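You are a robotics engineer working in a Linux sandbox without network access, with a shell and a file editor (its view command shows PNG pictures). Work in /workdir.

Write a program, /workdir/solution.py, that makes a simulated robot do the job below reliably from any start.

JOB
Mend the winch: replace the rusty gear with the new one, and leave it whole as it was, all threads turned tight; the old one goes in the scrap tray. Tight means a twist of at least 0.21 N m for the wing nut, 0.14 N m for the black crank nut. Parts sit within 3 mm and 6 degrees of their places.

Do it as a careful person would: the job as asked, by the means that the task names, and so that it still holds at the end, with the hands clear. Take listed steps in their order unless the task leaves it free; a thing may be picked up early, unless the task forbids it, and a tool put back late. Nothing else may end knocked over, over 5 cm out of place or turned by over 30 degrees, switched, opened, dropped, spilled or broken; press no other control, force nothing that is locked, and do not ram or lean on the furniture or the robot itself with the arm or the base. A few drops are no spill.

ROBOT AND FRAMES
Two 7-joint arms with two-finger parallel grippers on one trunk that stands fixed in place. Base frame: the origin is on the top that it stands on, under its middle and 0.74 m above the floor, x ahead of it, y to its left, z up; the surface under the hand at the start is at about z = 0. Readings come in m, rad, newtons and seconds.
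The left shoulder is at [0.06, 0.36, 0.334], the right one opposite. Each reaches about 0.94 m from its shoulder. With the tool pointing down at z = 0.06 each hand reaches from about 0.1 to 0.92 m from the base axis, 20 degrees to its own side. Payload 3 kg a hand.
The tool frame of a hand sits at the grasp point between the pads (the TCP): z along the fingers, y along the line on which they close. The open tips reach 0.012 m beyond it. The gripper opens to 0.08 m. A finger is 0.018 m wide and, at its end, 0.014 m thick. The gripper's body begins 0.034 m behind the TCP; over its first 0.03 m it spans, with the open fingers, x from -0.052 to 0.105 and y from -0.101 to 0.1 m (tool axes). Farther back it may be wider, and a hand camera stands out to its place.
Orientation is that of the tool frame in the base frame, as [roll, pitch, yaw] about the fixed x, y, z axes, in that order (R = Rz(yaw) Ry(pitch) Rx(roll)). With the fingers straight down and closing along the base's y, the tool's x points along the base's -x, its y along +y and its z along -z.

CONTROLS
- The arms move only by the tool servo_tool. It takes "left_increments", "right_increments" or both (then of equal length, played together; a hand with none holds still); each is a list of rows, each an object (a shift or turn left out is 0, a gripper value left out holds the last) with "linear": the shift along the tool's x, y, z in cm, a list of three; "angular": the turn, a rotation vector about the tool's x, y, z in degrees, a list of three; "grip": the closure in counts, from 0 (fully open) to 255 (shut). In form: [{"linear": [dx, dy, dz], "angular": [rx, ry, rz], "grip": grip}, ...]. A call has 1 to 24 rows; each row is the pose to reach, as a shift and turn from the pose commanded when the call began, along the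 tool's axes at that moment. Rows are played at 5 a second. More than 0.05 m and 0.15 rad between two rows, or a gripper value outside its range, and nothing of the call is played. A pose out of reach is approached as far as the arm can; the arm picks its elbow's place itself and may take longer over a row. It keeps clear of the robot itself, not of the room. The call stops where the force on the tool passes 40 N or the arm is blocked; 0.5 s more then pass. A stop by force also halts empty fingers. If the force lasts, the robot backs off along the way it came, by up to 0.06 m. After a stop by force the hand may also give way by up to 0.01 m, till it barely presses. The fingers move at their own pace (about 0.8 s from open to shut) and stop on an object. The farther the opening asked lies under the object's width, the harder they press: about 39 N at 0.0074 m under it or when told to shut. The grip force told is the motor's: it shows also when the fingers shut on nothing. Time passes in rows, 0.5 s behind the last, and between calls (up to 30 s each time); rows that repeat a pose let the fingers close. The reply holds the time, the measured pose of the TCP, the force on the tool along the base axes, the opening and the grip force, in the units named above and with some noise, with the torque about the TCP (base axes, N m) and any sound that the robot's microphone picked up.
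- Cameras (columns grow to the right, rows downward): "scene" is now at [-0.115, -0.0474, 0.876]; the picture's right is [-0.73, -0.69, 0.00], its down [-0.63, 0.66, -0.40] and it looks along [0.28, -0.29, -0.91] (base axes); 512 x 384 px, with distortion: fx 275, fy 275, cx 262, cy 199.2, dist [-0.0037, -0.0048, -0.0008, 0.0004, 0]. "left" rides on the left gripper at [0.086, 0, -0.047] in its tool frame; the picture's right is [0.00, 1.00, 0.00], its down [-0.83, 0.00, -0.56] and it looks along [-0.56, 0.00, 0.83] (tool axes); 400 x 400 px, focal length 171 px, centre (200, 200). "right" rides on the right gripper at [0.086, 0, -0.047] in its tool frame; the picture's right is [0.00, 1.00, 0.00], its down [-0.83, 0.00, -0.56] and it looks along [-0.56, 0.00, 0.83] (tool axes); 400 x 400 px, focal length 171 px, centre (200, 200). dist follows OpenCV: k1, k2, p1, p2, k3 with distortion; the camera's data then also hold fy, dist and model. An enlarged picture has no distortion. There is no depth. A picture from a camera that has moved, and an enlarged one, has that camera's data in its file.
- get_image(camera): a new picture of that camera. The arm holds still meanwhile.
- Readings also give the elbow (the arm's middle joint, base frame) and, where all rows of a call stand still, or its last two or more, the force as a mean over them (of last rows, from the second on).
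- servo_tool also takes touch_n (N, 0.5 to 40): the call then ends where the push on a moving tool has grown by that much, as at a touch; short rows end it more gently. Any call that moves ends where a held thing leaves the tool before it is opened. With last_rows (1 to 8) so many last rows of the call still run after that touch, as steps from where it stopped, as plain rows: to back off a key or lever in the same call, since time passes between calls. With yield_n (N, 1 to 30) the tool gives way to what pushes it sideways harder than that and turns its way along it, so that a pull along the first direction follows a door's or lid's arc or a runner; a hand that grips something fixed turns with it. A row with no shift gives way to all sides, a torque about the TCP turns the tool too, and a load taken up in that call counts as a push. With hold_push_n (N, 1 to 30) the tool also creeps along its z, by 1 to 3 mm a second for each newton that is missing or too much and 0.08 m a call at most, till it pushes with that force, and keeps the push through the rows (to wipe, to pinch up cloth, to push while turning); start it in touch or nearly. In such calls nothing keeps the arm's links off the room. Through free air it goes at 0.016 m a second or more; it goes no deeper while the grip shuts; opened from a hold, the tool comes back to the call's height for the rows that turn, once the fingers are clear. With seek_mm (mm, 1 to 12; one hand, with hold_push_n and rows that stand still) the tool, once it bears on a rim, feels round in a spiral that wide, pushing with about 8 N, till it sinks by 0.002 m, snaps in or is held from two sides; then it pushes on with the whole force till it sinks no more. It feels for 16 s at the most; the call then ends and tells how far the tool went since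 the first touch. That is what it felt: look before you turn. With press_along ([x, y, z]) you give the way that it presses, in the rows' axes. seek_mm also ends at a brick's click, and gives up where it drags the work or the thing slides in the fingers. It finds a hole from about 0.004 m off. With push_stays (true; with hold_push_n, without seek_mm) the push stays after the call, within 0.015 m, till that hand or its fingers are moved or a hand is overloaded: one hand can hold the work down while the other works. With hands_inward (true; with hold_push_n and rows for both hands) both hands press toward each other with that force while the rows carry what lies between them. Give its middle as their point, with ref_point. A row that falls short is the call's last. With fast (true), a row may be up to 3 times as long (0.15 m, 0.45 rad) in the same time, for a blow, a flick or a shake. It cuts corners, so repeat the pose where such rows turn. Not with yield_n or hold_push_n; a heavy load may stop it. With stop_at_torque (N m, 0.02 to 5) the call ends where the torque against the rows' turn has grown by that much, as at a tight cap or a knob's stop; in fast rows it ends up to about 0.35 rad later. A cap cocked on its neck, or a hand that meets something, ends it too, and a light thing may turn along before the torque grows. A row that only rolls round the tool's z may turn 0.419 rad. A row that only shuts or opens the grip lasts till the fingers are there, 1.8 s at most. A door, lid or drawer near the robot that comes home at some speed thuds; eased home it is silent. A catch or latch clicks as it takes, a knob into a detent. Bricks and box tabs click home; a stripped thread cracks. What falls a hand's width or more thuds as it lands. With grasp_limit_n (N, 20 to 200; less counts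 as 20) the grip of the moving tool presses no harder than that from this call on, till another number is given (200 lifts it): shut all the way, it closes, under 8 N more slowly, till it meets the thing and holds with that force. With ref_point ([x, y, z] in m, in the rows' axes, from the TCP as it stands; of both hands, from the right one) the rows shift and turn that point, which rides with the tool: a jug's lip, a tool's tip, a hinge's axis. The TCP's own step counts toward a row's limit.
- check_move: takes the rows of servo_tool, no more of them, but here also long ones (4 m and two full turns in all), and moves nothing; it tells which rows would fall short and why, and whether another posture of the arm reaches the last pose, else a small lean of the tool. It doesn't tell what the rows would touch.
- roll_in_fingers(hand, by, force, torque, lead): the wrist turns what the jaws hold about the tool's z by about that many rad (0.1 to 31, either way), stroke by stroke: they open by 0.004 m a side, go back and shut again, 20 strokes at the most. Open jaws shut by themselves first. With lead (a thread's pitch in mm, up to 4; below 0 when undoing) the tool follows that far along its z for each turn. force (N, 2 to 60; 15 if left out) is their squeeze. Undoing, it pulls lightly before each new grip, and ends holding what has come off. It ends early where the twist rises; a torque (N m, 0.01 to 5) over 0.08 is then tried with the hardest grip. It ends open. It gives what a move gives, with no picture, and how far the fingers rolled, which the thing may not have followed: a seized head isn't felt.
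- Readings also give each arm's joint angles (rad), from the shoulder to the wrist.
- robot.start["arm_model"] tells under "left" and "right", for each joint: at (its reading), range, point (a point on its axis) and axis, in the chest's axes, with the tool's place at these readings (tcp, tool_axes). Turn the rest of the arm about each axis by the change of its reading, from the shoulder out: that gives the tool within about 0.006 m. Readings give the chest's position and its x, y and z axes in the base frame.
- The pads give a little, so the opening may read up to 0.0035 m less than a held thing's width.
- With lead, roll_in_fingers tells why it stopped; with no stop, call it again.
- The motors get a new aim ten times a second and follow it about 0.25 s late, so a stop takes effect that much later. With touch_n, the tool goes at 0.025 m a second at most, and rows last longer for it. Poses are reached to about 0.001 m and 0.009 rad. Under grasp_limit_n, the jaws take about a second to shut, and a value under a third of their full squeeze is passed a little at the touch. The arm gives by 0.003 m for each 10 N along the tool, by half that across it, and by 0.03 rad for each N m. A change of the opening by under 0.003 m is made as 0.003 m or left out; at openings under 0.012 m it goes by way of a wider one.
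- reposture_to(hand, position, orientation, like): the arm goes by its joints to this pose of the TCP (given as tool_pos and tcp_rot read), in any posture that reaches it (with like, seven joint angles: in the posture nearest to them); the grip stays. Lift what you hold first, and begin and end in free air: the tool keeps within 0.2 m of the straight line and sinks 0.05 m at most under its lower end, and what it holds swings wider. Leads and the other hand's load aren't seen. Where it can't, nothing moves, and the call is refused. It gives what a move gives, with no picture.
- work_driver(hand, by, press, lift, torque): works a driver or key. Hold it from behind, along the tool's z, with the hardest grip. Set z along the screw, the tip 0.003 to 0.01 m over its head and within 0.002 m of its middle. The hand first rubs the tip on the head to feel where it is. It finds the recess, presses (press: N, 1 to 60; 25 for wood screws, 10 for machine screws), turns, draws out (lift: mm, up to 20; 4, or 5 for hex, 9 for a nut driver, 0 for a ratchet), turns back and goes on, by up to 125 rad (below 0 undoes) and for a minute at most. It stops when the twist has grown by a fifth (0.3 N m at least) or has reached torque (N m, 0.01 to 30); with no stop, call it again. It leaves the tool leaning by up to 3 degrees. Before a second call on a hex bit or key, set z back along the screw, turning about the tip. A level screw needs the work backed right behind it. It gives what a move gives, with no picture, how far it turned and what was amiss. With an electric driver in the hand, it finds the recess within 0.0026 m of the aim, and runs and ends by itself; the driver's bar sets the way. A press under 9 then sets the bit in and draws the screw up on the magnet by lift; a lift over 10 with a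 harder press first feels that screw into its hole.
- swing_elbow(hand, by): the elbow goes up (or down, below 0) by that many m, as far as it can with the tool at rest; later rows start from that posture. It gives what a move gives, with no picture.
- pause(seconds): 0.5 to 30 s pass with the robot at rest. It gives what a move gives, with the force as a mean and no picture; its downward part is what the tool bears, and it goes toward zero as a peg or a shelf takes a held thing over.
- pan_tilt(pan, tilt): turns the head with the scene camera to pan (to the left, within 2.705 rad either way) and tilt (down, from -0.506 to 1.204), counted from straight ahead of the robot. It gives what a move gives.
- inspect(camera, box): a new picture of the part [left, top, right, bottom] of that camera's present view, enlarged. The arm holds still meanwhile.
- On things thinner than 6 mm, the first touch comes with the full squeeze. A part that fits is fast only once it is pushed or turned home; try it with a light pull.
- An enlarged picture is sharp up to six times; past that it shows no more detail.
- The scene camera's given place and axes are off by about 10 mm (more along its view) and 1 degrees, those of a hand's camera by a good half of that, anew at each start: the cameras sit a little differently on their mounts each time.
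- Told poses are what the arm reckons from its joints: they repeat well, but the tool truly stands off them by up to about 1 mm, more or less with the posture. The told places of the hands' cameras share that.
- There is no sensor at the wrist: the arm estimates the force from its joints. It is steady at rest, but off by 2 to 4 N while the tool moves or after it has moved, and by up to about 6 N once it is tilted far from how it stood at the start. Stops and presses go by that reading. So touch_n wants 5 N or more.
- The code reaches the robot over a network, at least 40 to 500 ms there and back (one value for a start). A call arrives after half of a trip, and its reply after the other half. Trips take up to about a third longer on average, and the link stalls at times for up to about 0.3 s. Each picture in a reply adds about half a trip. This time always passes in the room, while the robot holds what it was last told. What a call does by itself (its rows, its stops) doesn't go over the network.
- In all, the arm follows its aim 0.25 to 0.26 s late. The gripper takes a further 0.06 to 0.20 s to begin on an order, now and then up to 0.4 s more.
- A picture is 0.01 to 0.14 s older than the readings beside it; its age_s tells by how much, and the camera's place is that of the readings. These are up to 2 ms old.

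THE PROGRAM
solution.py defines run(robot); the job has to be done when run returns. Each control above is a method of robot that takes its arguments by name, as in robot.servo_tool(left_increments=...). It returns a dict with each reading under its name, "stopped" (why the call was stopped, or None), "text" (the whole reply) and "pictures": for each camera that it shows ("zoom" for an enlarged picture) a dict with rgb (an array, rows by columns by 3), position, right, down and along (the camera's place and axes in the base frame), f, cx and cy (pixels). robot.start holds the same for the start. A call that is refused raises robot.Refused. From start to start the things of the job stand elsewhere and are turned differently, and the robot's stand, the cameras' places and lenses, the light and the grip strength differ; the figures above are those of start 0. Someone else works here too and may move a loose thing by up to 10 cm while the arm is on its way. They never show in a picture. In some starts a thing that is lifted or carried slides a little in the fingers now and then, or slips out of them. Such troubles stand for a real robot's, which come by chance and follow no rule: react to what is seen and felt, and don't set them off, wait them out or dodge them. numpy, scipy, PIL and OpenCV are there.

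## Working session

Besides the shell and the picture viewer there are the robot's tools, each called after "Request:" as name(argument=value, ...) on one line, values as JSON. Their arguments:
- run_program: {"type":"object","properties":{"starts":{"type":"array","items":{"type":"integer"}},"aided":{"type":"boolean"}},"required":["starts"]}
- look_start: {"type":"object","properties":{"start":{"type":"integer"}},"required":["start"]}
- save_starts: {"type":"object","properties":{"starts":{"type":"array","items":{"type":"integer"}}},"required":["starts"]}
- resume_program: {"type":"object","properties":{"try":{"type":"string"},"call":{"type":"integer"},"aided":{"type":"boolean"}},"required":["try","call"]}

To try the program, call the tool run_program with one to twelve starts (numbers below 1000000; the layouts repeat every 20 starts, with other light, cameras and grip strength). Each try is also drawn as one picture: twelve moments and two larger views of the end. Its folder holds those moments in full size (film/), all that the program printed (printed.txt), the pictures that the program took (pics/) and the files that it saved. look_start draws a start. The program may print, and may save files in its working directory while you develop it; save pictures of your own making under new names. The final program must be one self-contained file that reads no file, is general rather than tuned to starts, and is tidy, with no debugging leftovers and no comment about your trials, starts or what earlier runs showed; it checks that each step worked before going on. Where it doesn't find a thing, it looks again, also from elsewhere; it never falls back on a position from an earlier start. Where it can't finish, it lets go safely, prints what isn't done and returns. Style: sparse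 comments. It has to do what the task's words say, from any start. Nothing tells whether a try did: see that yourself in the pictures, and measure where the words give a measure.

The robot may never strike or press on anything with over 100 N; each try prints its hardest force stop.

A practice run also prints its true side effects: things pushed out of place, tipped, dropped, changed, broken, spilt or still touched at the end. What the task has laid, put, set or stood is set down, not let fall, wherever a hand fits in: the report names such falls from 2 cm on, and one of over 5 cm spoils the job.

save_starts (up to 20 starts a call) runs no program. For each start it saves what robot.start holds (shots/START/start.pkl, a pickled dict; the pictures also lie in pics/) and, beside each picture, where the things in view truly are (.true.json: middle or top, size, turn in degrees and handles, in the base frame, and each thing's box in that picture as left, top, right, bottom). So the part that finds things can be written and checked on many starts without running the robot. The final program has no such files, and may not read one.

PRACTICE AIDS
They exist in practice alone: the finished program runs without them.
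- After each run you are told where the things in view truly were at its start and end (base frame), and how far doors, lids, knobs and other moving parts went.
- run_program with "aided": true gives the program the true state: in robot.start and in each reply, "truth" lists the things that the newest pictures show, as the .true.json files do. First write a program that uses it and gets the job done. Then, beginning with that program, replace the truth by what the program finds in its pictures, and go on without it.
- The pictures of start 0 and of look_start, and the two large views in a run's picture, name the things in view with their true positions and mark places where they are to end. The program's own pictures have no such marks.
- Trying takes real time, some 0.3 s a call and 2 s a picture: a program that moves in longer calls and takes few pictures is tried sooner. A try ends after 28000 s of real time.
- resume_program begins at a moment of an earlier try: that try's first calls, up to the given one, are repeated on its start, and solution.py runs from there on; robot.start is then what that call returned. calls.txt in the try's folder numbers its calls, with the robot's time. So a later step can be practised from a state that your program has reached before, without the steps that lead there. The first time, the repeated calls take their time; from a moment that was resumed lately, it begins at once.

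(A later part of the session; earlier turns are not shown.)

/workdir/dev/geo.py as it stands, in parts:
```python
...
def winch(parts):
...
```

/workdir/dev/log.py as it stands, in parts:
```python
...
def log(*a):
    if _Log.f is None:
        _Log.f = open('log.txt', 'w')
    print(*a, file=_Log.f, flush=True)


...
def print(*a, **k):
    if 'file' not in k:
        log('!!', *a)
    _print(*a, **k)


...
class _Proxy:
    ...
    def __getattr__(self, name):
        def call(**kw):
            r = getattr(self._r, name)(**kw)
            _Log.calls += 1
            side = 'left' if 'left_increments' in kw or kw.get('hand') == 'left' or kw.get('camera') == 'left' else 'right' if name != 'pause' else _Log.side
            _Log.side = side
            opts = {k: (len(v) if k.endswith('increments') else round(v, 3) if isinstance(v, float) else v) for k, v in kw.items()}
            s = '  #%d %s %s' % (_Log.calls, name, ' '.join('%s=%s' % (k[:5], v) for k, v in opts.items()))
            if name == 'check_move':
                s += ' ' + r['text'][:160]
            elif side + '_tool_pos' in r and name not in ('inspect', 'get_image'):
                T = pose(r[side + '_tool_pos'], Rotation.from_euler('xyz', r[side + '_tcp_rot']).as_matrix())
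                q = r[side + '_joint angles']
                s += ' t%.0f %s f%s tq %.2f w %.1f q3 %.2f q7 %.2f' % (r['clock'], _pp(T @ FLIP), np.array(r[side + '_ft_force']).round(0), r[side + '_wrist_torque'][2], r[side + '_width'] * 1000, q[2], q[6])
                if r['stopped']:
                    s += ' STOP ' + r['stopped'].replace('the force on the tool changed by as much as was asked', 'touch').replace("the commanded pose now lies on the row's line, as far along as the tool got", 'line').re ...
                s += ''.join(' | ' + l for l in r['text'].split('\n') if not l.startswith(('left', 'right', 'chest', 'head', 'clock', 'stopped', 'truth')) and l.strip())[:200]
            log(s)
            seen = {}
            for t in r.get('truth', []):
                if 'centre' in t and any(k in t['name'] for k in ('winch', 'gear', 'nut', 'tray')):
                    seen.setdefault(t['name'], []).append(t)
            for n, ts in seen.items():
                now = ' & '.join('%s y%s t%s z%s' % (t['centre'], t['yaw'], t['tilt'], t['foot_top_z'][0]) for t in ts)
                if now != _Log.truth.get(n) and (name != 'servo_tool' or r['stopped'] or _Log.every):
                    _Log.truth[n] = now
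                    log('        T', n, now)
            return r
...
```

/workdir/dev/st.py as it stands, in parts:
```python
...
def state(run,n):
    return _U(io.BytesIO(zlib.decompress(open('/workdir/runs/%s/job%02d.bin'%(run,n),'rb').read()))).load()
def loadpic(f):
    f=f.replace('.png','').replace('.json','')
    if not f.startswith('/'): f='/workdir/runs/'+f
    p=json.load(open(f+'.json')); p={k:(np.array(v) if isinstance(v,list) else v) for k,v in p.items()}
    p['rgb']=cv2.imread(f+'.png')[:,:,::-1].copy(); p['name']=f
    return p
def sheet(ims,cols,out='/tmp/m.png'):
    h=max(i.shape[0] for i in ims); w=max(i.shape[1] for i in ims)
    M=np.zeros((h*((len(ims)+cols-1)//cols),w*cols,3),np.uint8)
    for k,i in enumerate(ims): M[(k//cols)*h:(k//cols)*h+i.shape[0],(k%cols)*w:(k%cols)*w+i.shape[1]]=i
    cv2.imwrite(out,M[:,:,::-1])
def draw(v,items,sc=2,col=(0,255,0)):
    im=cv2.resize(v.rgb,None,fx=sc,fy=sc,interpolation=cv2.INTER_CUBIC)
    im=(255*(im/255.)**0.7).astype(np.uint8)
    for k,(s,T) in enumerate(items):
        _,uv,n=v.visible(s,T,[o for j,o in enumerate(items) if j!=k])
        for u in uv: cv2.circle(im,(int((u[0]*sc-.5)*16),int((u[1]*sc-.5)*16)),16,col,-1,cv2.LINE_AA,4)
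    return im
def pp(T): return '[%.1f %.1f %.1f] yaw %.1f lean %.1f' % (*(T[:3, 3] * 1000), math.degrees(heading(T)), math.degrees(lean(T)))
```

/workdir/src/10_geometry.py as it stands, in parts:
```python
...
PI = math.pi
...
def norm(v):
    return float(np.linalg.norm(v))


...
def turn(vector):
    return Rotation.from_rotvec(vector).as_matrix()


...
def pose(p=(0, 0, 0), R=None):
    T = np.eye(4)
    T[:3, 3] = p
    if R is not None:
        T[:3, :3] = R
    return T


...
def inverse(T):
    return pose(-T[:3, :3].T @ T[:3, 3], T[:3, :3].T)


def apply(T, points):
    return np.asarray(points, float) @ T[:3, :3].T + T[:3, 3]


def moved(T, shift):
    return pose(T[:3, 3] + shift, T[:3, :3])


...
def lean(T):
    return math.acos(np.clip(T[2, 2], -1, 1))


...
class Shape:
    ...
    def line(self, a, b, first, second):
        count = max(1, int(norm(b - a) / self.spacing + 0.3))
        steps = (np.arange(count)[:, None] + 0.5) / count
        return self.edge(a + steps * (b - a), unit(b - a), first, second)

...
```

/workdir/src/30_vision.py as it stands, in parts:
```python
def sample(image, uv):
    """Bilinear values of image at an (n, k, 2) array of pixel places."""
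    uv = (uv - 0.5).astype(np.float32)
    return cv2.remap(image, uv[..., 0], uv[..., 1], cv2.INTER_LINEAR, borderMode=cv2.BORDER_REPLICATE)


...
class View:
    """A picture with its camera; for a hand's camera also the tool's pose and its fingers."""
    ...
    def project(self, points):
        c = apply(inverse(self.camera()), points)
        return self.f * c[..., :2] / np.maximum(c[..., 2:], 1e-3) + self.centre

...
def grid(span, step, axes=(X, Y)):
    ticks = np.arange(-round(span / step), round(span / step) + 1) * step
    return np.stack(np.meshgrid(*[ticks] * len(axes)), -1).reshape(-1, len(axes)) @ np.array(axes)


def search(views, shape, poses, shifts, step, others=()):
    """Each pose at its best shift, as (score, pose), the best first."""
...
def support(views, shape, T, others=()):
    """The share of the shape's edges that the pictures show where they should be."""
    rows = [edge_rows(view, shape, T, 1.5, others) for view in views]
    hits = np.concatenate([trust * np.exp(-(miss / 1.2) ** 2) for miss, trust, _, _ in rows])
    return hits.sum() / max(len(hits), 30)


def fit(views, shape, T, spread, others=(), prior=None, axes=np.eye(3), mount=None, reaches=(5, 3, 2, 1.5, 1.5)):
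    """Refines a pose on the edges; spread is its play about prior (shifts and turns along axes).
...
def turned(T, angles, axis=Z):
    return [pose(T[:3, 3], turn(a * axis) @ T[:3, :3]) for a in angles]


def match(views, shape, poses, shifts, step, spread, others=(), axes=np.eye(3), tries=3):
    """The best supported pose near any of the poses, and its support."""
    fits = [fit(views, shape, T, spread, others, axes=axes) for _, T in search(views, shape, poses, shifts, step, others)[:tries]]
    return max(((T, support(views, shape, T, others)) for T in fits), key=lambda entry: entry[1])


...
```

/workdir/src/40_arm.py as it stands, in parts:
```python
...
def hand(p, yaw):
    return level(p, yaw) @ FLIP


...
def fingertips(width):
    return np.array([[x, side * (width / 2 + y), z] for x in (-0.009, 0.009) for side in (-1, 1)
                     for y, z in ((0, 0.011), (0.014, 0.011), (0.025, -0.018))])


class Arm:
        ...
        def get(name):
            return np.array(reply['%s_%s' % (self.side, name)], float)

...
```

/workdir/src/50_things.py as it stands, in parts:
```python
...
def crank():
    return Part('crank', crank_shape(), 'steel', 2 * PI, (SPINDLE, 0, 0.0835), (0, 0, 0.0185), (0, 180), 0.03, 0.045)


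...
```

```bash
cd /workdir; cat > dev/show.sh <<'E'
#!/bin/bash
# show.sh run first-step [last-step]: condensed log
awk -v a="$2" -v b="${3:-$2}" '/^== step/{s=$3} s>=a&&s<=b' /workdir/runs/$1/log.txt | sed -e 's/servo_tool //; s/ lean / l/; s/ yaw / y/; s/  */ /g; s/ q3 [-0-9.]*//; s/ (right hand)//; s/ (left hand)//' | cut -c1-${W:-170}
E
chmod +x dev/show.sh; dev/show.sh 022_start12 5 6 | head -70; echo ...; dev/show.sh 022_start12 10
```

```text
== step 5 take_off crank after call 63
 > park crank 
 > choose crank 
 plan ('right', '[0.0 0.0 18.5] y180.0 l0.0', '[390.0 40.0 0.0] yaw 30.0 lean 0.0')
 > grasp right crank 
 #64 right=3 t154 [369.8 -59.5 135.6] y149.8 l0.4 f[-3. 2. -1.] tq -0.35 w 40.3 q7 -1.80
 #65 right=7 t156 [245.6 -13.6 134.8] y103.5 l0.4 f[0. 1. 1.] tq -0.20 w 45.3 q7 -0.78
 #66 inspect camer=right box=[3, 57, 284, 338]
 match n2902 [238.4 11.3 -0.0] y-76.4 l0.0 q 0.72 (0.3s)
 > trace_fitted crank
 match n440 [245.3 -16.8 83.8] y-76.5 l0.2 q 0.62 (0.1s)
 #67 right=1 t157 [245.5 -15.3 135.0] y103.2 l0.3 f[0. 3. 1.] tq -0.22 w 45.3 q7 -0.78
 #68 right=7 touch=8 t159 [245.3 -17.1 101.9] y103.7 l0.4 f[-1. 1. 4.] tq -0.04 w 45.3 q7 -0.67
 #69 right=1 t161 [245.4 -17.0 101.9] y103.7 l0.4 f[-0. 1. 4.] tq -0.03 w 32.5 q7 -0.67
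 > lift right crank
 #70 right=8 touch=12 t163 [245.2 -17.5 139.4] y103.7 l0.0 f[-1. 1. -2.] tq -0.04 w 32.5 q7 -0.82
 > set_down right 
 #71 right=15 t166 [390.5 39.5 33.5] y-150.2 l0.4 f[-1. 0. -0.] tq -0.13 w 32.5 q7 -2.31
 #72 inspect camer=right box=[0, 127, 273, 400]
 T winch crank [0.37, 0.068, 0.038] y31.0 t2 z0.012
 T wing nut [0.22, 0.087, 0.067] y-76.0 t0 z0.058
 T rusty gear [0.245, -0.015, 0.056] y-76.0 t0 z0.012
 > trace_held right 
 match n440 [387.3 37.7 12.7] y29.8 l2.2 q 0.44 (0.2s)
 hold [4.5 0.0 20.6] y-180.0 l2.6 q 0.44 change [-4.22 0.01 2.42] [0.02 2.37 0.04] world [387.3 37.7 12.7] yaw 29.8 lean 2.2
 #73 right=1 t168 [393.5 41.7 32.9] y-149.8 l2.5 f[-2. 0. 0.] tq -0.13 w 32.5 q7 -2.36
 #74 right=4 touch=6 t169 [394.4 43.1 18.6] y-149.7 l2.7 f[-2. 2. 0.] tq -0.02 w 32.5 q7 -2.35 STOP row 4: touch; line
 T winch crank [0.374, 0.071, 0.025] y31.0 t0 z0.001
 #75 right=1 t170 [394.4 42.6 18.5] y-150.2 l2.9 f[-2. 1. 1.] tq -0.06 w 44.6 q7 -2.35
 #76 right=1 t171 [393.9 42.9 47.9] y-150.2 l2.8 f[-1. 2. -0.] tq 0.05 w 44.6 q7 -2.38
== step 6 take_off wing nut after call 76
 > grasp right wing nut 
 #77 right=3 t172 [394.1 42.1 134.9] y-150.2 l2.8 f[ 1. 1. -0.] tq -0.30 w 44.6 q7 -2.52
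 #78 right=15 t176 [257.1 -62.3 135.2] y102.8 l0.3 f[-0. 2. 0.] tq -0.24 w 14.6 q7 -1.07
 #79 inspect camer=right box=[106, 129, 300, 323]
 T winch crank [0.374, 0.07, 0.024] y32.0 t0 z0.0
 T wing nut [0.22, 0.087, 0.067] y-76.0 t0 z0.058 & [0.256, -0.06, 0.067] y-76.0 t0 z0.058
 match n2462 [238.8 11.2 0.0] y-76.4 l0.0 q 0.73 (0.3s)
 > trace_fitted wing nut
 match n298 [256.7 -62.7 58.1] y-76.4 l0.1 q 0.89 (0.1s)
 #80 right=1 t177 [257.4 -62.2 135.1] y103.6 l0.3 f[1. 1. 0.] tq -0.22 w 14.6 q7 -1.08
 #81 right=11 touch=8 t180 [256.7 -62.8 81.9] y103.5 l0.2 f[-1. 1. 3.] tq 0.06 w 14.6 q7 -0.60
 #82 right=1 t180 [257.0 -62.8 82.0] y103.5 l0.2 f[-0. 1. 3.] tq 0.08 w 2.5 q7 -0.60
 #83 right=2 t181 [257.6 -62.3 82.1] y145.5 l0.3 f[2. 0. 2.] tq -0.09 w 2.5 q7 -1.28
 #84 right=14 t186 [257.2 -61.9 82.8] y-34.4 l0.1 f[0. 4. 2.] tq -0.18 w 2.5 q7 1.78
 #85 right=8 t188 [253.6 -60.7 83.4] y145.8 l0.4 f[-10. 4. 7.] tq -0.11 w 2.2 q7 -0.89
 #86 right=14 t192 [256.5 -63.2 82.5] y-34.7 l0.2 f[-1. 0. 3.] tq 0.02 w 2.5 q7 1.89
 #87 right=8 t194 [254.2 -62.3 83.2] y146.1 l0.1 f[-5. 1. 4.] tq -0.13 w 2.5 q7 -0.75
 #88 right=14 t198 [256.1 -63.9 82.5] y-34.6 l0.3 f[-4. -3. 3.] tq -0.03 w 2.5 q7 1.89
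 #89 right=8 t200 [255.9 -63.9 82.5] y-3.9 l0.1 f[-3. -3. 4.] tq -0.15 w 2.5 q7 1.46 STOP row 3: the force on the tool passed its limit at 50 N (the readings are from aft
 T winch frame [0.238, 0.01, 0.055] y-77.0 t0 z0.0
 T winch cover plate [0.238, 0.01, 0.06] y-77.0 t0 z0.054
 T wing nut [0.22, 0.084, 0.067] y-77.0 t0 z0.058 & [0.255, -0.064, 0.069] y-4.0 t0 z0.059
 T rusty gear [0.245, -0.018, 0.056] y-76.0 t0 z0.012
!! the hand was stopped on the wing nut
 > recover
 #90 right=1 t200 [256.0 -63.8 82.5] y-3.9 l0.1 f[0. 1. 1.] tq -0.18 w 9.0 q7 1.46 | stops so far: 1, the hardest at 50 N
 #91 right=2 t202 [255.4 -64.3 135.5] y-3.9 l0.0 f[-0. 0. -1.] tq -0.19 w 9.0 q7 1.49 | stops so far: 1, the hardest at 50 N
 > grasp right wing nut 
 #92 right=5 t203 [256.6 -63.1 134.8] y-34.0 l0.0 f[-1. 1. 1.] tq -0.17 w 13.9 q7 1.95 | stops so far: 1, the hardest at 50 N
 #93 inspect camer=right box=[133, 0, 399, 266]
 match n2462 [238.1 10.6 0.0] y-77.0 l0.0 q 0.74 (0.3s)
 > trace_fitted wing nut
 match n298 [255.1 -63.4 59.6] y147.3 l0.1 q 0.52 (0.1s)
 match n298 [255.1 -63.4 59.6] y176.0 l0.1 q 0.84 (0.1s)
 #94 right=5 t205 [255.1 -63.2 134.9] y-3.9 l0.1 f[-1. 0. 2.] tq -0.06 w 13.9 q7 1.49 | stops so far: 1, the hardest at 50 N
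 #95 right=11 touch=8 t208 [255.8 -63.7 83.3] y-4.1 l0.1 f[0. 0. 1.] tq -0.09 w 13.9 q7 1.39 | stops so far: 1, the hardest at 50 N
 #96 right=1 t209 [255.9 -64.0 83.2] y-4.1 l0.1 f[-0. -1. 2.] tq -0.10 w 2.5 q7 1.39 | stops so far: 1, the hardest at 50 N
 #97 right=7 t211 [254.9 -64.0 83.8] y145.9 l0.3 f[-5. 1. 2.] tq -0.08 w 2.5 q7 -0.76 | stops so far: 1, the hardest at 50 N
 #98 right=14 t215 [255.1 -64.5 83.1] y-34.5 l0.3 f[-2. -2. 2.] tq 0.05 w 2.5 q7 1.90 | stops so far: 1, the hardest at 50 N
...
== step 10 put_on new gear after call 211
 > choose new gear 
 plan ('right', '[0.0 0.0 85.0] y30.0 l0.0', '[245.0 -23.3 12.0] yaw 102.6 lean 0.0')
 > grasp right new gear 
 #212 right=1 t453 [358.8 -457.4 134.3] y33.4 l0.3 f[-0. 0. -2.] tq -0.07 w 35.0 q7 -1.28 | stops so far: 2, the hardest at 50 N
 #213 right=8 t456 [397.5 -228.3 135.0] y63.7 l0.1 f[-1. -1. 2.] tq -0.11 w 35.0 q7 -1.12 | stops so far: 2, the hardest at 50 N
 #214 inspect camer=right box=[143, 133, 265, 255]
 match n228 [396.2 -226.4 0.0] y33.9 l0.0 q 0.63 (0.1s)
 #215 right=1 t457 [397.3 -226.2 134.9] y63.7 l0.2 f[-1. -1. 2.] tq -0.07 w 35.0 q7 -1.12 | stops so far: 2, the hardest at 50 N
 #216 right=11 touch=8 t459 [396.8 -226.5 85.0] y64.1 l0.3 f[0. 1. 3.] tq -0.08 w 35.0 q7 -1.08 | stops so far: 2, the hardest at 50 N
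 #217 right=1 t460 [396.8 -226.5 85.0] y64.1 l0.3 f[-0. 1. 3.] tq -0.09 w 17.0 q7 -1.08 | stops so far: 2, the hardest at 50 N
 > lift right new gear
 #218 right=3 touch=12 t462 [396.0 -226.3 97.6] y64.1 l0.3 f[-0. 1. -2.] tq -0.29 w 17.0 q7 -0.89 | stops so far: 2, the hardest at 50 N
 #219 right=11 t464 [244.5 -23.3 204.1] y132.5 l0.2 f[ 2. -1. -1.] tq -0.18 w 17.0 q7 -0.85 | stops so far: 2, the hardest at 50 N
 > align new gear 0.1020
 #220 inspect camer=right box=[86, 75, 317, 306]
 T new gear [0.244, -0.023, 0.162] y163.0 t0 z0.119
 T wing nut [0.29, 0.159, 0.01] y30.0 t0 z0.0 & [0.351, 0.0, 0.01] y0.0 t0 z0.0
 > trace_held right 
 match n228 [268.5 -49.1 123.1] y102.5 l28.8 q 0.27 (0.2s)
 hold [0.2 0.1 85.0] y30.0 l0.1 q 0.20 change [0. 0. 0.] [0. 0. 0.] world [245.0 -23.4 119.1] yaw 102.5 lean 0.3
!! the new gear sits badly in the fingers
 > recover
 > choose new gear 
 plan ('right', '[0.2 0.1 85.0] y30.0 l0.1', '[245.0 -23.3 12.0] yaw 102.6 lean 0.0')
 #221 right=1 t466 [245.0 -22.4 203.5] y133.0 l0.4 f[ 1. -2. 0.] tq -0.15 w 17.0 q7 -0.87 | stops so far: 2, the hardest at 50 N
 > align new gear 0.1020
 #222 inspect camer=right box=[85, 73, 318, 306]
 T new gear [0.244, -0.022, 0.162] y163.0 t1 z0.118
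 > trace_held right 
 match n228 [265.9 -44.9 119.6] y102.9 l25.1 q 0.28 (0.2s)
 hold [0.2 0.1 85.0] y30.0 l0.1 q 0.19 change [0. 0. 0.] [0. 0. 0.] world [244.7 -22.3 118.5] yaw 103.0 lean 0.3
!! the new gear sits badly in the fingers
 > recover
 > choose new gear 
 plan ('right', '[0.2 0.1 85.0] y30.0 l0.1', '[245.0 -23.3 12.0] yaw 102.6 lean 0.0')
 #223 right=1 t467 [244.7 -23.4 204.1] y132.5 l0.4 f[ 2. -0. 0.] tq -0.21 w 17.0 q7 -0.85 | stops so far: 2, the hardest at 50 N
 > align new gear 0.1020
 #224 inspect camer=right box=[86, 76, 316, 306]
 T new gear [0.244, -0.023, 0.163] y163.0 t1 z0.119
 > trace_held right 
 match n228 [269.1 -50.7 124.0] y102.6 l29.5 q 0.27 (0.2s)
 hold [0.2 0.1 85.0] y30.0 l0.1 q 0.21 change [0. 0. 0.] [0. 0. 0.] world [244.9 -24.3 119.1] yaw 102.5 lean 0.5
!! the new gear sits badly in the fingers
!! Not done: too many setbacks
!! steps 10
```

```bash
cd /workdir; sed -i 's/| stops so far.*//' runs/022*/log.txt; sed -i "s/'clock', 'stopped', 'truth')/'clock', 'stopped', 'truth', 'stops so far')/" dev/log.py; dev/show.sh 022_start12 3; ls runs/022_start12/pics | grep png | tr '\n' ' '; grep -c inspect runs/022_start12/log.txt; grep -n "inspect" runs/022_start12/log.txt | awk '{print $2}' | tr '\n' ' '
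```

```text
== step 3 calibrate after call 18
 #19 right=24 t54 [247.3 -45.5 150.9] y41.9 l0.3 f[-0. -0. 2.] tq -0.03 w 40.0 q7 0.04
 #20 right=2 t55 [242.5 13.9 151.9] y40.5 l0.2 f[-0. 0. 0.] tq -0.06 w 40.0 q7 0.32
 #21 inspect camer=right box=[69, 67, 347, 345]
 T wing nut [0.22, 0.088, 0.067] y-75.0 t0 z0.058 & [0.259, -0.059, 0.067] y-75.0 t0 z0.058
 #22 right=19 t59 [241.9 13.4 150.9] y178.0 l0.0 f[-0. 1. 1.] tq 0.19 w 40.0 q7 -2.05
 #23 inspect camer=right box=[46, 22, 370, 346]
 match n3034 [241.6 12.7 -0.0] y-75.2 l0.0 q 0.71 (0.4s)
 > trace_fitted crank
 match n440 [248.7 -14.5 83.6] y-76.1 l0.0 q 0.73 (0.1s)
 > trace_fitted wing nut
 match n298 [222.5 87.0 58.4] y-75.7 l0.2 q 0.84 (0.1s)
 > trace_fitted wing nut
 match n298 [260.4 -59.9 58.8] y-76.1 l0.1 q 0.82 (0.1s)
000_left.png 000_right.png 000_scene.png 006_right.png 009_right.png 011_right.png 016_left.png 019_left.png 021_left.png 027_zoom.png 030_zoom.png 033_zoom.png 078_zoom.png 087_zoom.png 094_zoom.png 102_zoom.png 118_zoom.png 130_zoom.png 165_zoom.png 172_zoom.png 214_zoom.png 221_zoom.png 224_zoom.png 231_zoom.png 238_zoom.png 245_zoom.png 253_zoom.png 259_zoom.png 261_zoom.png 264_zoom.png 21
#21 #23 #25 #58 #66 #72 #79 #93 #103 #133 #140 #177 #184 #187 #193 #200 #206 #214 #220 #222 #224 
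```

```bash
cd /workdir; cat >> dev/st.py <<'E'
import re
def pictures(run):
    """call number -> (file, side, width, step)"""
    files=sorted((f for f in glob.glob('/workdir/runs/%s/pics/*.png'%run) if not os.path.basename(f).startswith('000')),key=lambda f:int(os.path.basename(f).split('_')[0]))
    out={}; w={'left':.08,'right':.08}; step=0; calls=[]
    for l in open('/workdir/runs/%s/log.txt'%run):
        if l.startswith('== step'): step=int(l.split()[2])
        m=re.match(r'  #(\d+) (\w+) (\w+)=(\w+)',l)
        if not m: continue
        if m[2]=='servo_tool':
            x=re.search(r' w ([-\d.]+)',l)
            if x: w[m[3].strip('_')]=float(x[1])/1000
        if m[2] in('inspect','get_image'): calls.append((int(m[1]),m[4],w.get(m[4]),step))
    for f,c in zip(files[len(files)-len(calls):],calls): out[c[0]]=(f,)+c[1:]
    return out
def last_state(run):
    return state(run,int(sorted(glob.glob('/workdir/runs/%s/job*.bin'%run))[-1][-6:-4]))
def getview(run,call,job=None):
    f,side,w,step=pictures(run)[call]; job=job or last_state(run)
    return View(loadpic(f),[a for a in job.arms if a.side==side][0].mount,w)
E
cat > /tmp/a.py <<'E'
import sys; sys.path.insert(0,'/workdir/dev')
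from st import *
run='022_start12'
j=last_state(run); print(j.arm.mount.error*1000, state(run,3).arms[0].mount.error*1000, state('020_start12',5).arm.mount.error*1000)
ims=[]
for c,n in ((21,4),(23,4),(25,4),(66,5),(79,6)):
    v=getview(run,c,j); w=state(run,n).winch
    T=w.pose
    for z in (0,-0.001,-0.002):
        T=fit([v],w.shape,moved(w.pose,z*Z),(.01,.01,.01,.001,.001,.2),reaches=(8,5,3,2,1.5,1.5)); print(c,pp(T),round(support([v],w.shape,T),2),end=' | ')
    print()
v=getview(run,220,j)
T=v.tool@inverse(hand([0,0,.085],PI/6))
ims.append(draw(v,[(j.new.shape,T),(v.fingers,v.tool)]))
print(support([v],j.new.shape,T))
v=getview(run,72,j); T=v.tool@inverse(hand([0,0,.0185],PI))
ims.append(draw(v,[(j.crank.shape,T),(v.fingers,v.tool)]))
sheet(ims,2)
E
python3 /tmp/a.py
```

```text
[ -0.624    4.8795  -1.929   -0.5221 -12.7111  13.1355] [-2.2315  4.9345 -1.3554  3.9511  2.1837 10.0215] [-2.1231  4.1499  0.1408 -7.1938 -4.2918  4.1421]
21 [238.4 13.2 -0.1] yaw -75.4 lean 0.0 0.75 | 21 [238.4 13.2 -0.2] yaw -75.4 lean 0.0 0.75 | 21 [238.4 13.2 -0.2] yaw -75.4 lean 0.0 0.75 | 
23 [241.1 13.4 0.1] yaw -75.6 lean 0.0 0.78 | 23 [241.1 13.4 0.1] yaw -75.6 lean 0.0 0.78 | 23 [241.1 13.4 0.1] yaw -75.6 lean 0.0 0.78 | 
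25 [238.3 13.9 -0.1] yaw -75.5 lean 0.0 0.75 | 25 [238.3 13.9 -0.1] yaw -75.5 lean 0.0 0.75 | 25 [238.3 13.9 -0.1] yaw -75.5 lean 0.0 0.75 | 
66 [238.3 11.5 -0.7] yaw -76.4 lean 0.0 0.72 | 66 [238.3 11.5 -0.7] yaw -76.4 lean 0.0 0.72 | 66 [238.3 11.5 -0.7] yaw -76.4 lean 0.0 0.72 | 
79 [238.8 11.1 0.2] yaw -76.3 lean 0.0 0.72 | 79 [238.8 11.1 0.1] yaw -76.3 lean 0.0 0.72 | 79 [238.8 11.2 0.1] yaw -76.3 lean 0.0 0.72 | 
0.5932246934903556
```

View /tmp/m.png

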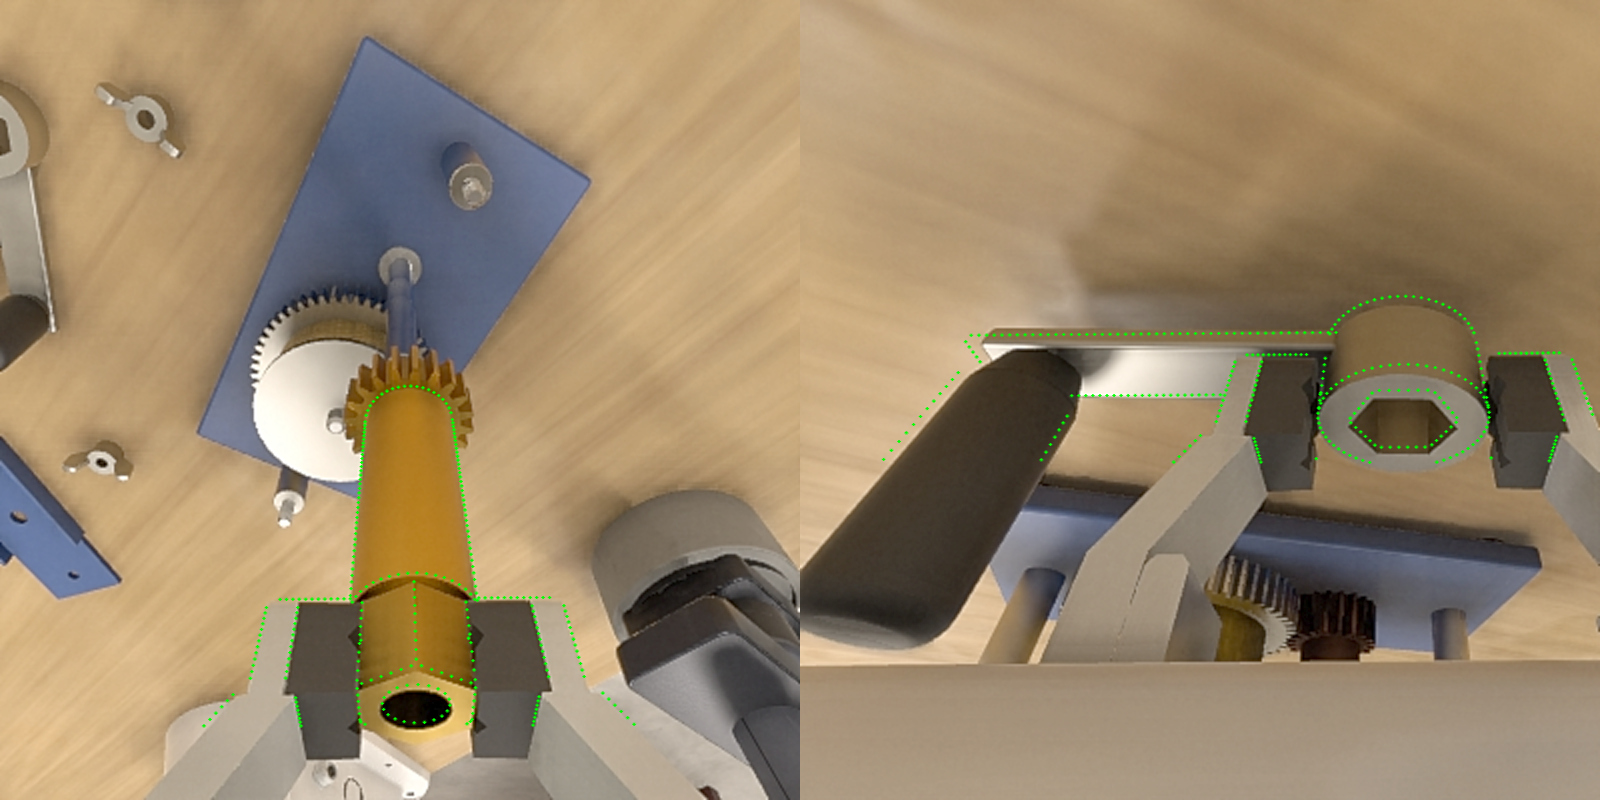

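```bash
cd /workdir; cat > /tmp/b.py <<'E'
import sys; sys.path.insert(0,'/workdir/dev')
from st import *
from scipy.optimize import least_squares
def align_mount(views, shape, T, mount):
    corners=shape.corners()[::12]
    seen=[]
    for v in views:
        own,q=match([v],shape,turned(T,(-.02,0,.02)),grid(.008,.001),.001,(.01,.01,.01,.03,.03,.2))
        seen.append(v.project(apply(own,corners)))
    tips=[apply(v.tool,fingertips(.04)) for v in views]
    held=[v.project(p) for v,p in zip(views,tips)]
    def res(x):
        mount.error=x[:6]
        P=pose(T[:3,3]+x[6:9],turn(x[9:])@T[:3,:3])
        return np.concatenate([(v.project(apply(P,corners))-s).ravel() for v,s in zip(views,seen)]+[(v.project(p)-h).ravel()*.5 for v,p,h in zip(views,tips,held)])
    x=least_squares(res,np.r_[mount.error,np.zeros(6)],x_scale=1e-3).x
    res(x)
    return pose(T[:3,3]+x[6:9],turn(x[9:])@T[:3,:3])
for s in (0,6,18,3,7,10,16):
    run='021_start%d'%s
    j=state(run,4); side=j.arm.side; m=j.arm.mount; e_run=m.error.copy()
    e0=[a for a in state(run,3).arms if a.side==side][0].mount.error
    P=pictures(run); vs=[View(loadpic(f),m,w) for c,(f,sd,w,st) in P.items() if st in (3,4)]
    def report(tag,T):
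        Ts=[match([v],j.winch.shape,[T],grid(.004,.001),.001,(.01,.01,.01,.0001,.0001,.2))[0] for v in vs]
        d=np.array([x[:3,3]-T[:3,3] for x in Ts])*1000
        print(s,tag,'mount',(m.error*1000).round(1),'z %.1f tilt %.2f'%(T[2,3]*1000,math.degrees(lean(T))),'xy dev',np.linalg.norm(d[:,:2],axis=1).round(1),'z dev',d[:,2].round(1),'fing %.2f'%np.mean([support([v],v.fingers,v.tool) for v in vs]))
    report('run ',j.winch.pose)
    for tag,use in (('all5',range(5)),('0,1 ',(0,1)),('234 ',(2,3,4))):
        m.error=e0.copy(); u=[vs[k] for k in use]
        T=align_mount(u,j.winch.shape,j.winch.pose,m)
        T=fit(u,j.winch.shape,T,np.full(6,.01),mount=m,reaches=(3,2,1.5,1.5))
        report(tag,T)
E
time python3 /tmp/b.py
```

```text
Traceback (most recent call last):
  File "/tmp/b.py", line 28, in <module>
    report('run ',j.winch.pose)
    ~~~~~~^^^^^^^^^^^^^^^^^^^^^
  File "/tmp/b.py", line 25, in report
    Ts=[match([v],j.winch.shape,[T],grid(.004,.001),.001,(.01,.01,.01,.0001,.0001,.2))[0] for v in vs]
        ~~~~~^^^^^^^^^^^^^^^^^^^^^^^^^^^^^^^^^^^^^^^^^^^^^^^^^^^^^^^^^^^^^^^^^^^^^^^^^
  File "/workdir/src/30_vision.py", line 192, in match
    fits = [fit(views, shape, T, spread, others, axes=axes) for _, T in search(views, shape, poses, shifts, step, others)[:tries]]
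            ~~~^^^^^^^^^^^^^^^^^^^^^^^^^^^^^^^^^^^^^^^^^^^^
  File "/workdir/src/30_vision.py", line 167, in fit
    rows = [edge_rows(view, shape, T, reach, others) for view in views] if shape else []
            ~~~~~~~~~^^^^^^^^^^^^^^^^^^^^^^^^^^^^^^^
  File "/workdir/src/30_vision.py", line 141, in edge_rows
    slack = max(1.0, view.scale(T[:3, 3]) * shape.roughness)
                                            ^^^^^^^^^^^^^^^
AttributeError: 'Shape' object has no attribute 'roughness'

real	0m0.605s
user	0m0.697s
sys	0m0.053s
```

```bash
cd /workdir; echo "Shape.roughness=0.00025" >> dev/st.py; time python3 /tmp/b.py
```

```text
0 run  mount [-3.5  0.7  0.9 -5.   6.5 -3.9] z 0.0 tilt 0.15 xy dev [0.1 0.1 0.2 0.2 0.4] z dev [ 0.1 -0.   0.   0.   0.2] fing 0.85
0 all5 mount [-3.2  0.8  1.  -3.9  4.4 -2.3] z -0.2 tilt 0.11 xy dev [0.3 0.1 0.1 0.3 0.3] z dev [0.2 0.1 0.1 0.1 0.3] fing 0.84
0 0,1  mount [-3.4  0.7  0.9 -5.1  5.8 -3. ] z -0.0 tilt 0.21 xy dev [0.1 0.  0.2 0.2 0.3] z dev [0.1 0.  0.1 0.1 0.2] fing 0.85
0 234  mount [-2.2  1.   1.3 -1.4 -1.9  3.5] z -0.3 tilt 0.02 xy dev [0.2 0.3 0.  0.3 0.2] z dev [ 0.1 -0.   0.   0.1  0.2] fing 0.72
6 run  mount [  4.9   0.7 -12.9  12.   -4.8 -10.7] z -0.6 tilt 0.21 xy dev [0.1 0.  0.1 0.5 0.5] z dev [ 0.  -0.1 -0.6  0.2  0.2] fing 0.88
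6 all5 mount [  2.9   0.4 -13.1   9.4   5.1 -13.9] z -0.5 tilt 0.06 xy dev [0.1 0.1 0.1 0.1 0. ] z dev [ 0.2 -0.1 -0.   0.1  0. ] fing 0.29
6 0,1  mount [  5.    0.8 -12.9  12.6  -5.2 -10.4] z -0.7 tilt 0.32 xy dev [0.1 0.  0.2 0.5 0.4] z dev [ 0.1 -0.1 -0.6  0.2  0.2] fing 0.89
6 234  mount [  3.1   0.2 -13.2   8.3   3.7 -12.2] z -0.5 tilt 0.05 xy dev [0.1 0.  0.  0.  0. ] z dev [ 0.2 -0.1 -0.   0.   0.1] fing 0.30
18 run  mount [ 2.3 -5.3 -7.8 -1.  -4.3  2.3] z -0.9 tilt 0.06 xy dev [0.1 0.1 0.4 0.1 0.2] z dev [-0.   0.1  0.4 -0.2 -0. ] fing 0.79
18 all5 mount [ 1.9 -5.1 -7.7  0.1 -2.3  1.9] z -1.0 tilt 0.07 xy dev [0.1 0.1 0.3 0.1 0.1] z dev [-0.1  0.1  0.3 -0.1 -0. ] fing 0.69
18 0,1  mount [ 2.6 -5.5 -8.  -2.4 -6.1  3.1] z -0.8 tilt 0.14 xy dev [0.1 0.2 0.7 0.1 0.4] z dev [ 0.   0.2  0.6 -0.2  0. ] fing 0.89
18 234  mount [ 1.8 -5.  -7.6  0.5 -1.1  1.5] z -1.0 tilt 0.03 xy dev [0.1 0.  0.2 0.1 0.1] z dev [-0.1  0.1  0.2 -0.1 -0. ] fing 0.66
3 run  mount [ 0.1 -0.3 -2.4 -1.6 -9.  -7.8] z -0.5 tilt 0.21 xy dev [0.2 0.2 0.9 0.1 0.4] z dev [-0.2  0.1  0.2 -0.3 -0.2] fing 0.91
3 all5 mount [ -0.4  -0.3  -2.3  -2.3  -5.8 -11.8] z -0.8 tilt 0.19 xy dev [0.1 0.2 0.5 0.  0.1] z dev [-0.1  0.3  0.4 -0.1 -0. ] fing 0.90
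3 0,1  mount [ 0.1 -0.3 -2.4 -1.8 -9.2 -8.1] z -0.6 tilt 0.22 xy dev [0.1 0.2 0.8 0.1 0.3] z dev [-0.2  0.2  0.3 -0.2 -0.1] fing 0.91
3 234  mount [-0.2 -0.3 -2.3 -2.6 -6.4 -9.6] z -0.9 tilt 0.26 xy dev [0.1 0.4 0.5 0.1 0.1] z dev [-0.   0.3  0.4 -0.  -0. ] fing 0.90
7 run  mount [ -3.5  -3.9 -10.8  -4.7   1.   -4.8] z -0.5 tilt 0.08 xy dev [0.1 0.1 0.4 0.3 0.6] z dev [-0.2  0.1  0.1 -0.1  0.1] fing 0.93
7 all5 mount [ -4.3  -4.  -10.8  -5.2   4.8 -11.6] z -0.4 tilt 0.08 xy dev [0.1 0.  0.1 0.1 0.2] z dev [-0.3  0.   0.  -0.2 -0. ] fing 0.90
7 0,1  mount [ -3.6  -3.9 -10.8  -4.5   1.4  -5.5] z -0.6 tilt 0.06 xy dev [0.1 0.1 0.4 0.3 0.6] z dev [-0.1  0.1  0.1 -0.1  0.2] fing 0.93
7 234  mount [ -3.5  -3.9 -10.8  -4.8  -0.2  -5.3] z -0.4 tilt 0.04 xy dev [0.3 0.2 0.1 0.  0.1] z dev [-0.4 -0.   0.  -0.2 -0.1] fing 0.92
10 run  mount [ 0.8 -7.8  5.8  6.8  1.   2. ] z -0.1 tilt 0.22 xy dev [0.  0.  0.4 0.3 0.5] z dev [-0.1  0.1 -0.1  0.1  0.3] fing 0.81
10 all5 mount [ 1.2 -7.8  5.8  5.9 -0.6  6. ] z -0.1 tilt 0.11 xy dev [0.2 0.1 0.1 0.1 0.2] z dev [-0.1  0.  -0.2  0.1  0.2] fing 0.81
10 0,1  mount [ 0.8 -7.8  5.8  6.6  0.6  2.4] z -0.1 tilt 0.21 xy dev [0.  0.  0.3 0.2 0.5] z dev [-0.1  0.1 -0.1  0.1  0.3] fing 0.81
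10 234  mount [ 0.8 -7.9  5.9  4.9  2.2  3.3] z -0.0 tilt 0.12 xy dev [0.4 0.1 0.1 0.  0. ] z dev [-0.2  0.  -0.3  0.1  0.1] fing 0.81
16 run  mount [ 1.9 -0.5  5.1  3.9  6.2 -2.2] z -1.1 tilt 0.04 xy dev [0.1 0.1 0.1 0.1 0.2] z dev [ 0.1 -0.1  0.2 -0.1 -0.3] fing 0.55
16 all5 mount [ 2.  -0.2  5.2  6.1  5.2 -2.8] z -1.2 tilt 0.08 xy dev [0.1 0.  0.1 0.1 0.2] z dev [ 0.1 -0.1  0.1 -0.1 -0.2] fing 0.55
16 0,1  mount [ 1.6 -0.6  5.1  3.3  8.2 -4.1] z -1.1 tilt 0.19 xy dev [0.  0.  0.1 0.2 0.3] z dev [ 0.  -0.   0.2 -0.1 -0.4] fing 0.56
16 234  mount [ 2.4 -0.2  5.3  6.5  2.6  0.4] z -1.3 tilt 0.09 xy dev [0.1 0.1 0.1 0.1 0.1] z dev [ 0.1 -0.1  0.  -0.  -0.2] fing 0.53
real	0m43.206s
user	0m43.295s
sys	0m0.088s
```

```bash
cd /workdir; grep -B3 -A6 "passed its limit" runs/022_start12/log.txt | sed -e 's/servo_tool //; s/ lean / l/; s/ yaw / y/; s/  */ /g' | cut -c1-150 | tail -11; cat > /tmp/a.py <<'E'
import sys; sys.path.insert(0,'/workdir/dev')
from st import *
def rectify(v,T,a,b,px=0.0001,grid=0.005):
    xs=np.arange(a[0],a[1],px); ys=np.arange(b[0],b[1],px)
    P=np.stack(np.broadcast_arrays(xs[None],ys[:,None],0*xs[None]),-1)
    im=sample(v.rgb,v.project(apply(T,P))); im=(255*(im/255.)**0.6).astype(np.uint8); o=im.copy()
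    for k in range(-100,100):
        x=int((k*grid-a[0])/px); y=int((k*grid-b[0])/px)
        cv2.line(o,(x,0),(x,len(ys)),(0,255,0) if k else (255,0,0),1); cv2.line(o,(0,y),(len(xs),y),(0,255,0) if k else (255,0,0),1)
    im=cv2.addWeighted(im,0.75,o,0.25,0)
    for k in range(-100,100,2):
        x=int((k*grid-a[0])/px); y=int((k*grid-b[0])/px)
        cv2.putText(im,'%g'%round(k*grid*1000),(x,12),0,0.4,(255,255,0)); cv2.putText(im,'%g'%round(k*grid*1000),(0,y),0,0.4,(255,255,0))
    return im
open('/workdir/dev/st.py','a').write(__import__('inspect').getsource(rectify))
v=getview('022_start12',72)
sheet([rectify(v,v.tool@pose([.009,0,0],np.array([Y,Z,X]).T),(-.07,.02),(-.04,.02))],1)
E
python3 /tmp/a.py
```

```text
--
 #96 right=1 t209 [255.9 -64.0 83.2] y-4.1 l0.1 f[-0. -1. 2.] tq -0.10 w 2.5 q3 1.07 q7 1.39 
 #97 right=7 t211 [254.9 -64.0 83.8] y145.9 l0.3 f[-5. 1. 2.] tq -0.08 w 2.5 q3 1.34 q7 -0.76 
 #98 right=14 t215 [255.1 -64.5 83.1] y-34.5 l0.3 f[-2. -2. 2.] tq 0.05 w 2.5 q3 1.04 q7 1.90 
 #99 right=8 t217 [255.5 -64.2 83.4] y88.1 l0.2 f[-2. -1. 1.] tq -0.34 w 2.5 q3 1.30 q7 0.18 STOP row 7 (right hand): the force on the tool passed its
 T winch frame [0.238, 0.009, 0.055] y-77.0 t0 z0.0
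 T winch cover plate [0.238, 0.009, 0.06] y-77.0 t0 z0.054
 T wing nut [0.221, 0.083, 0.067] y-77.0 t0 z0.058 & [0.256, -0.065, 0.069] y-92.0 t0 z0.06
 T rusty gear [0.245, -0.019, 0.056] y-76.0 t0 z0.012
!! the hand was stopped on the wing nut
 > recover
```

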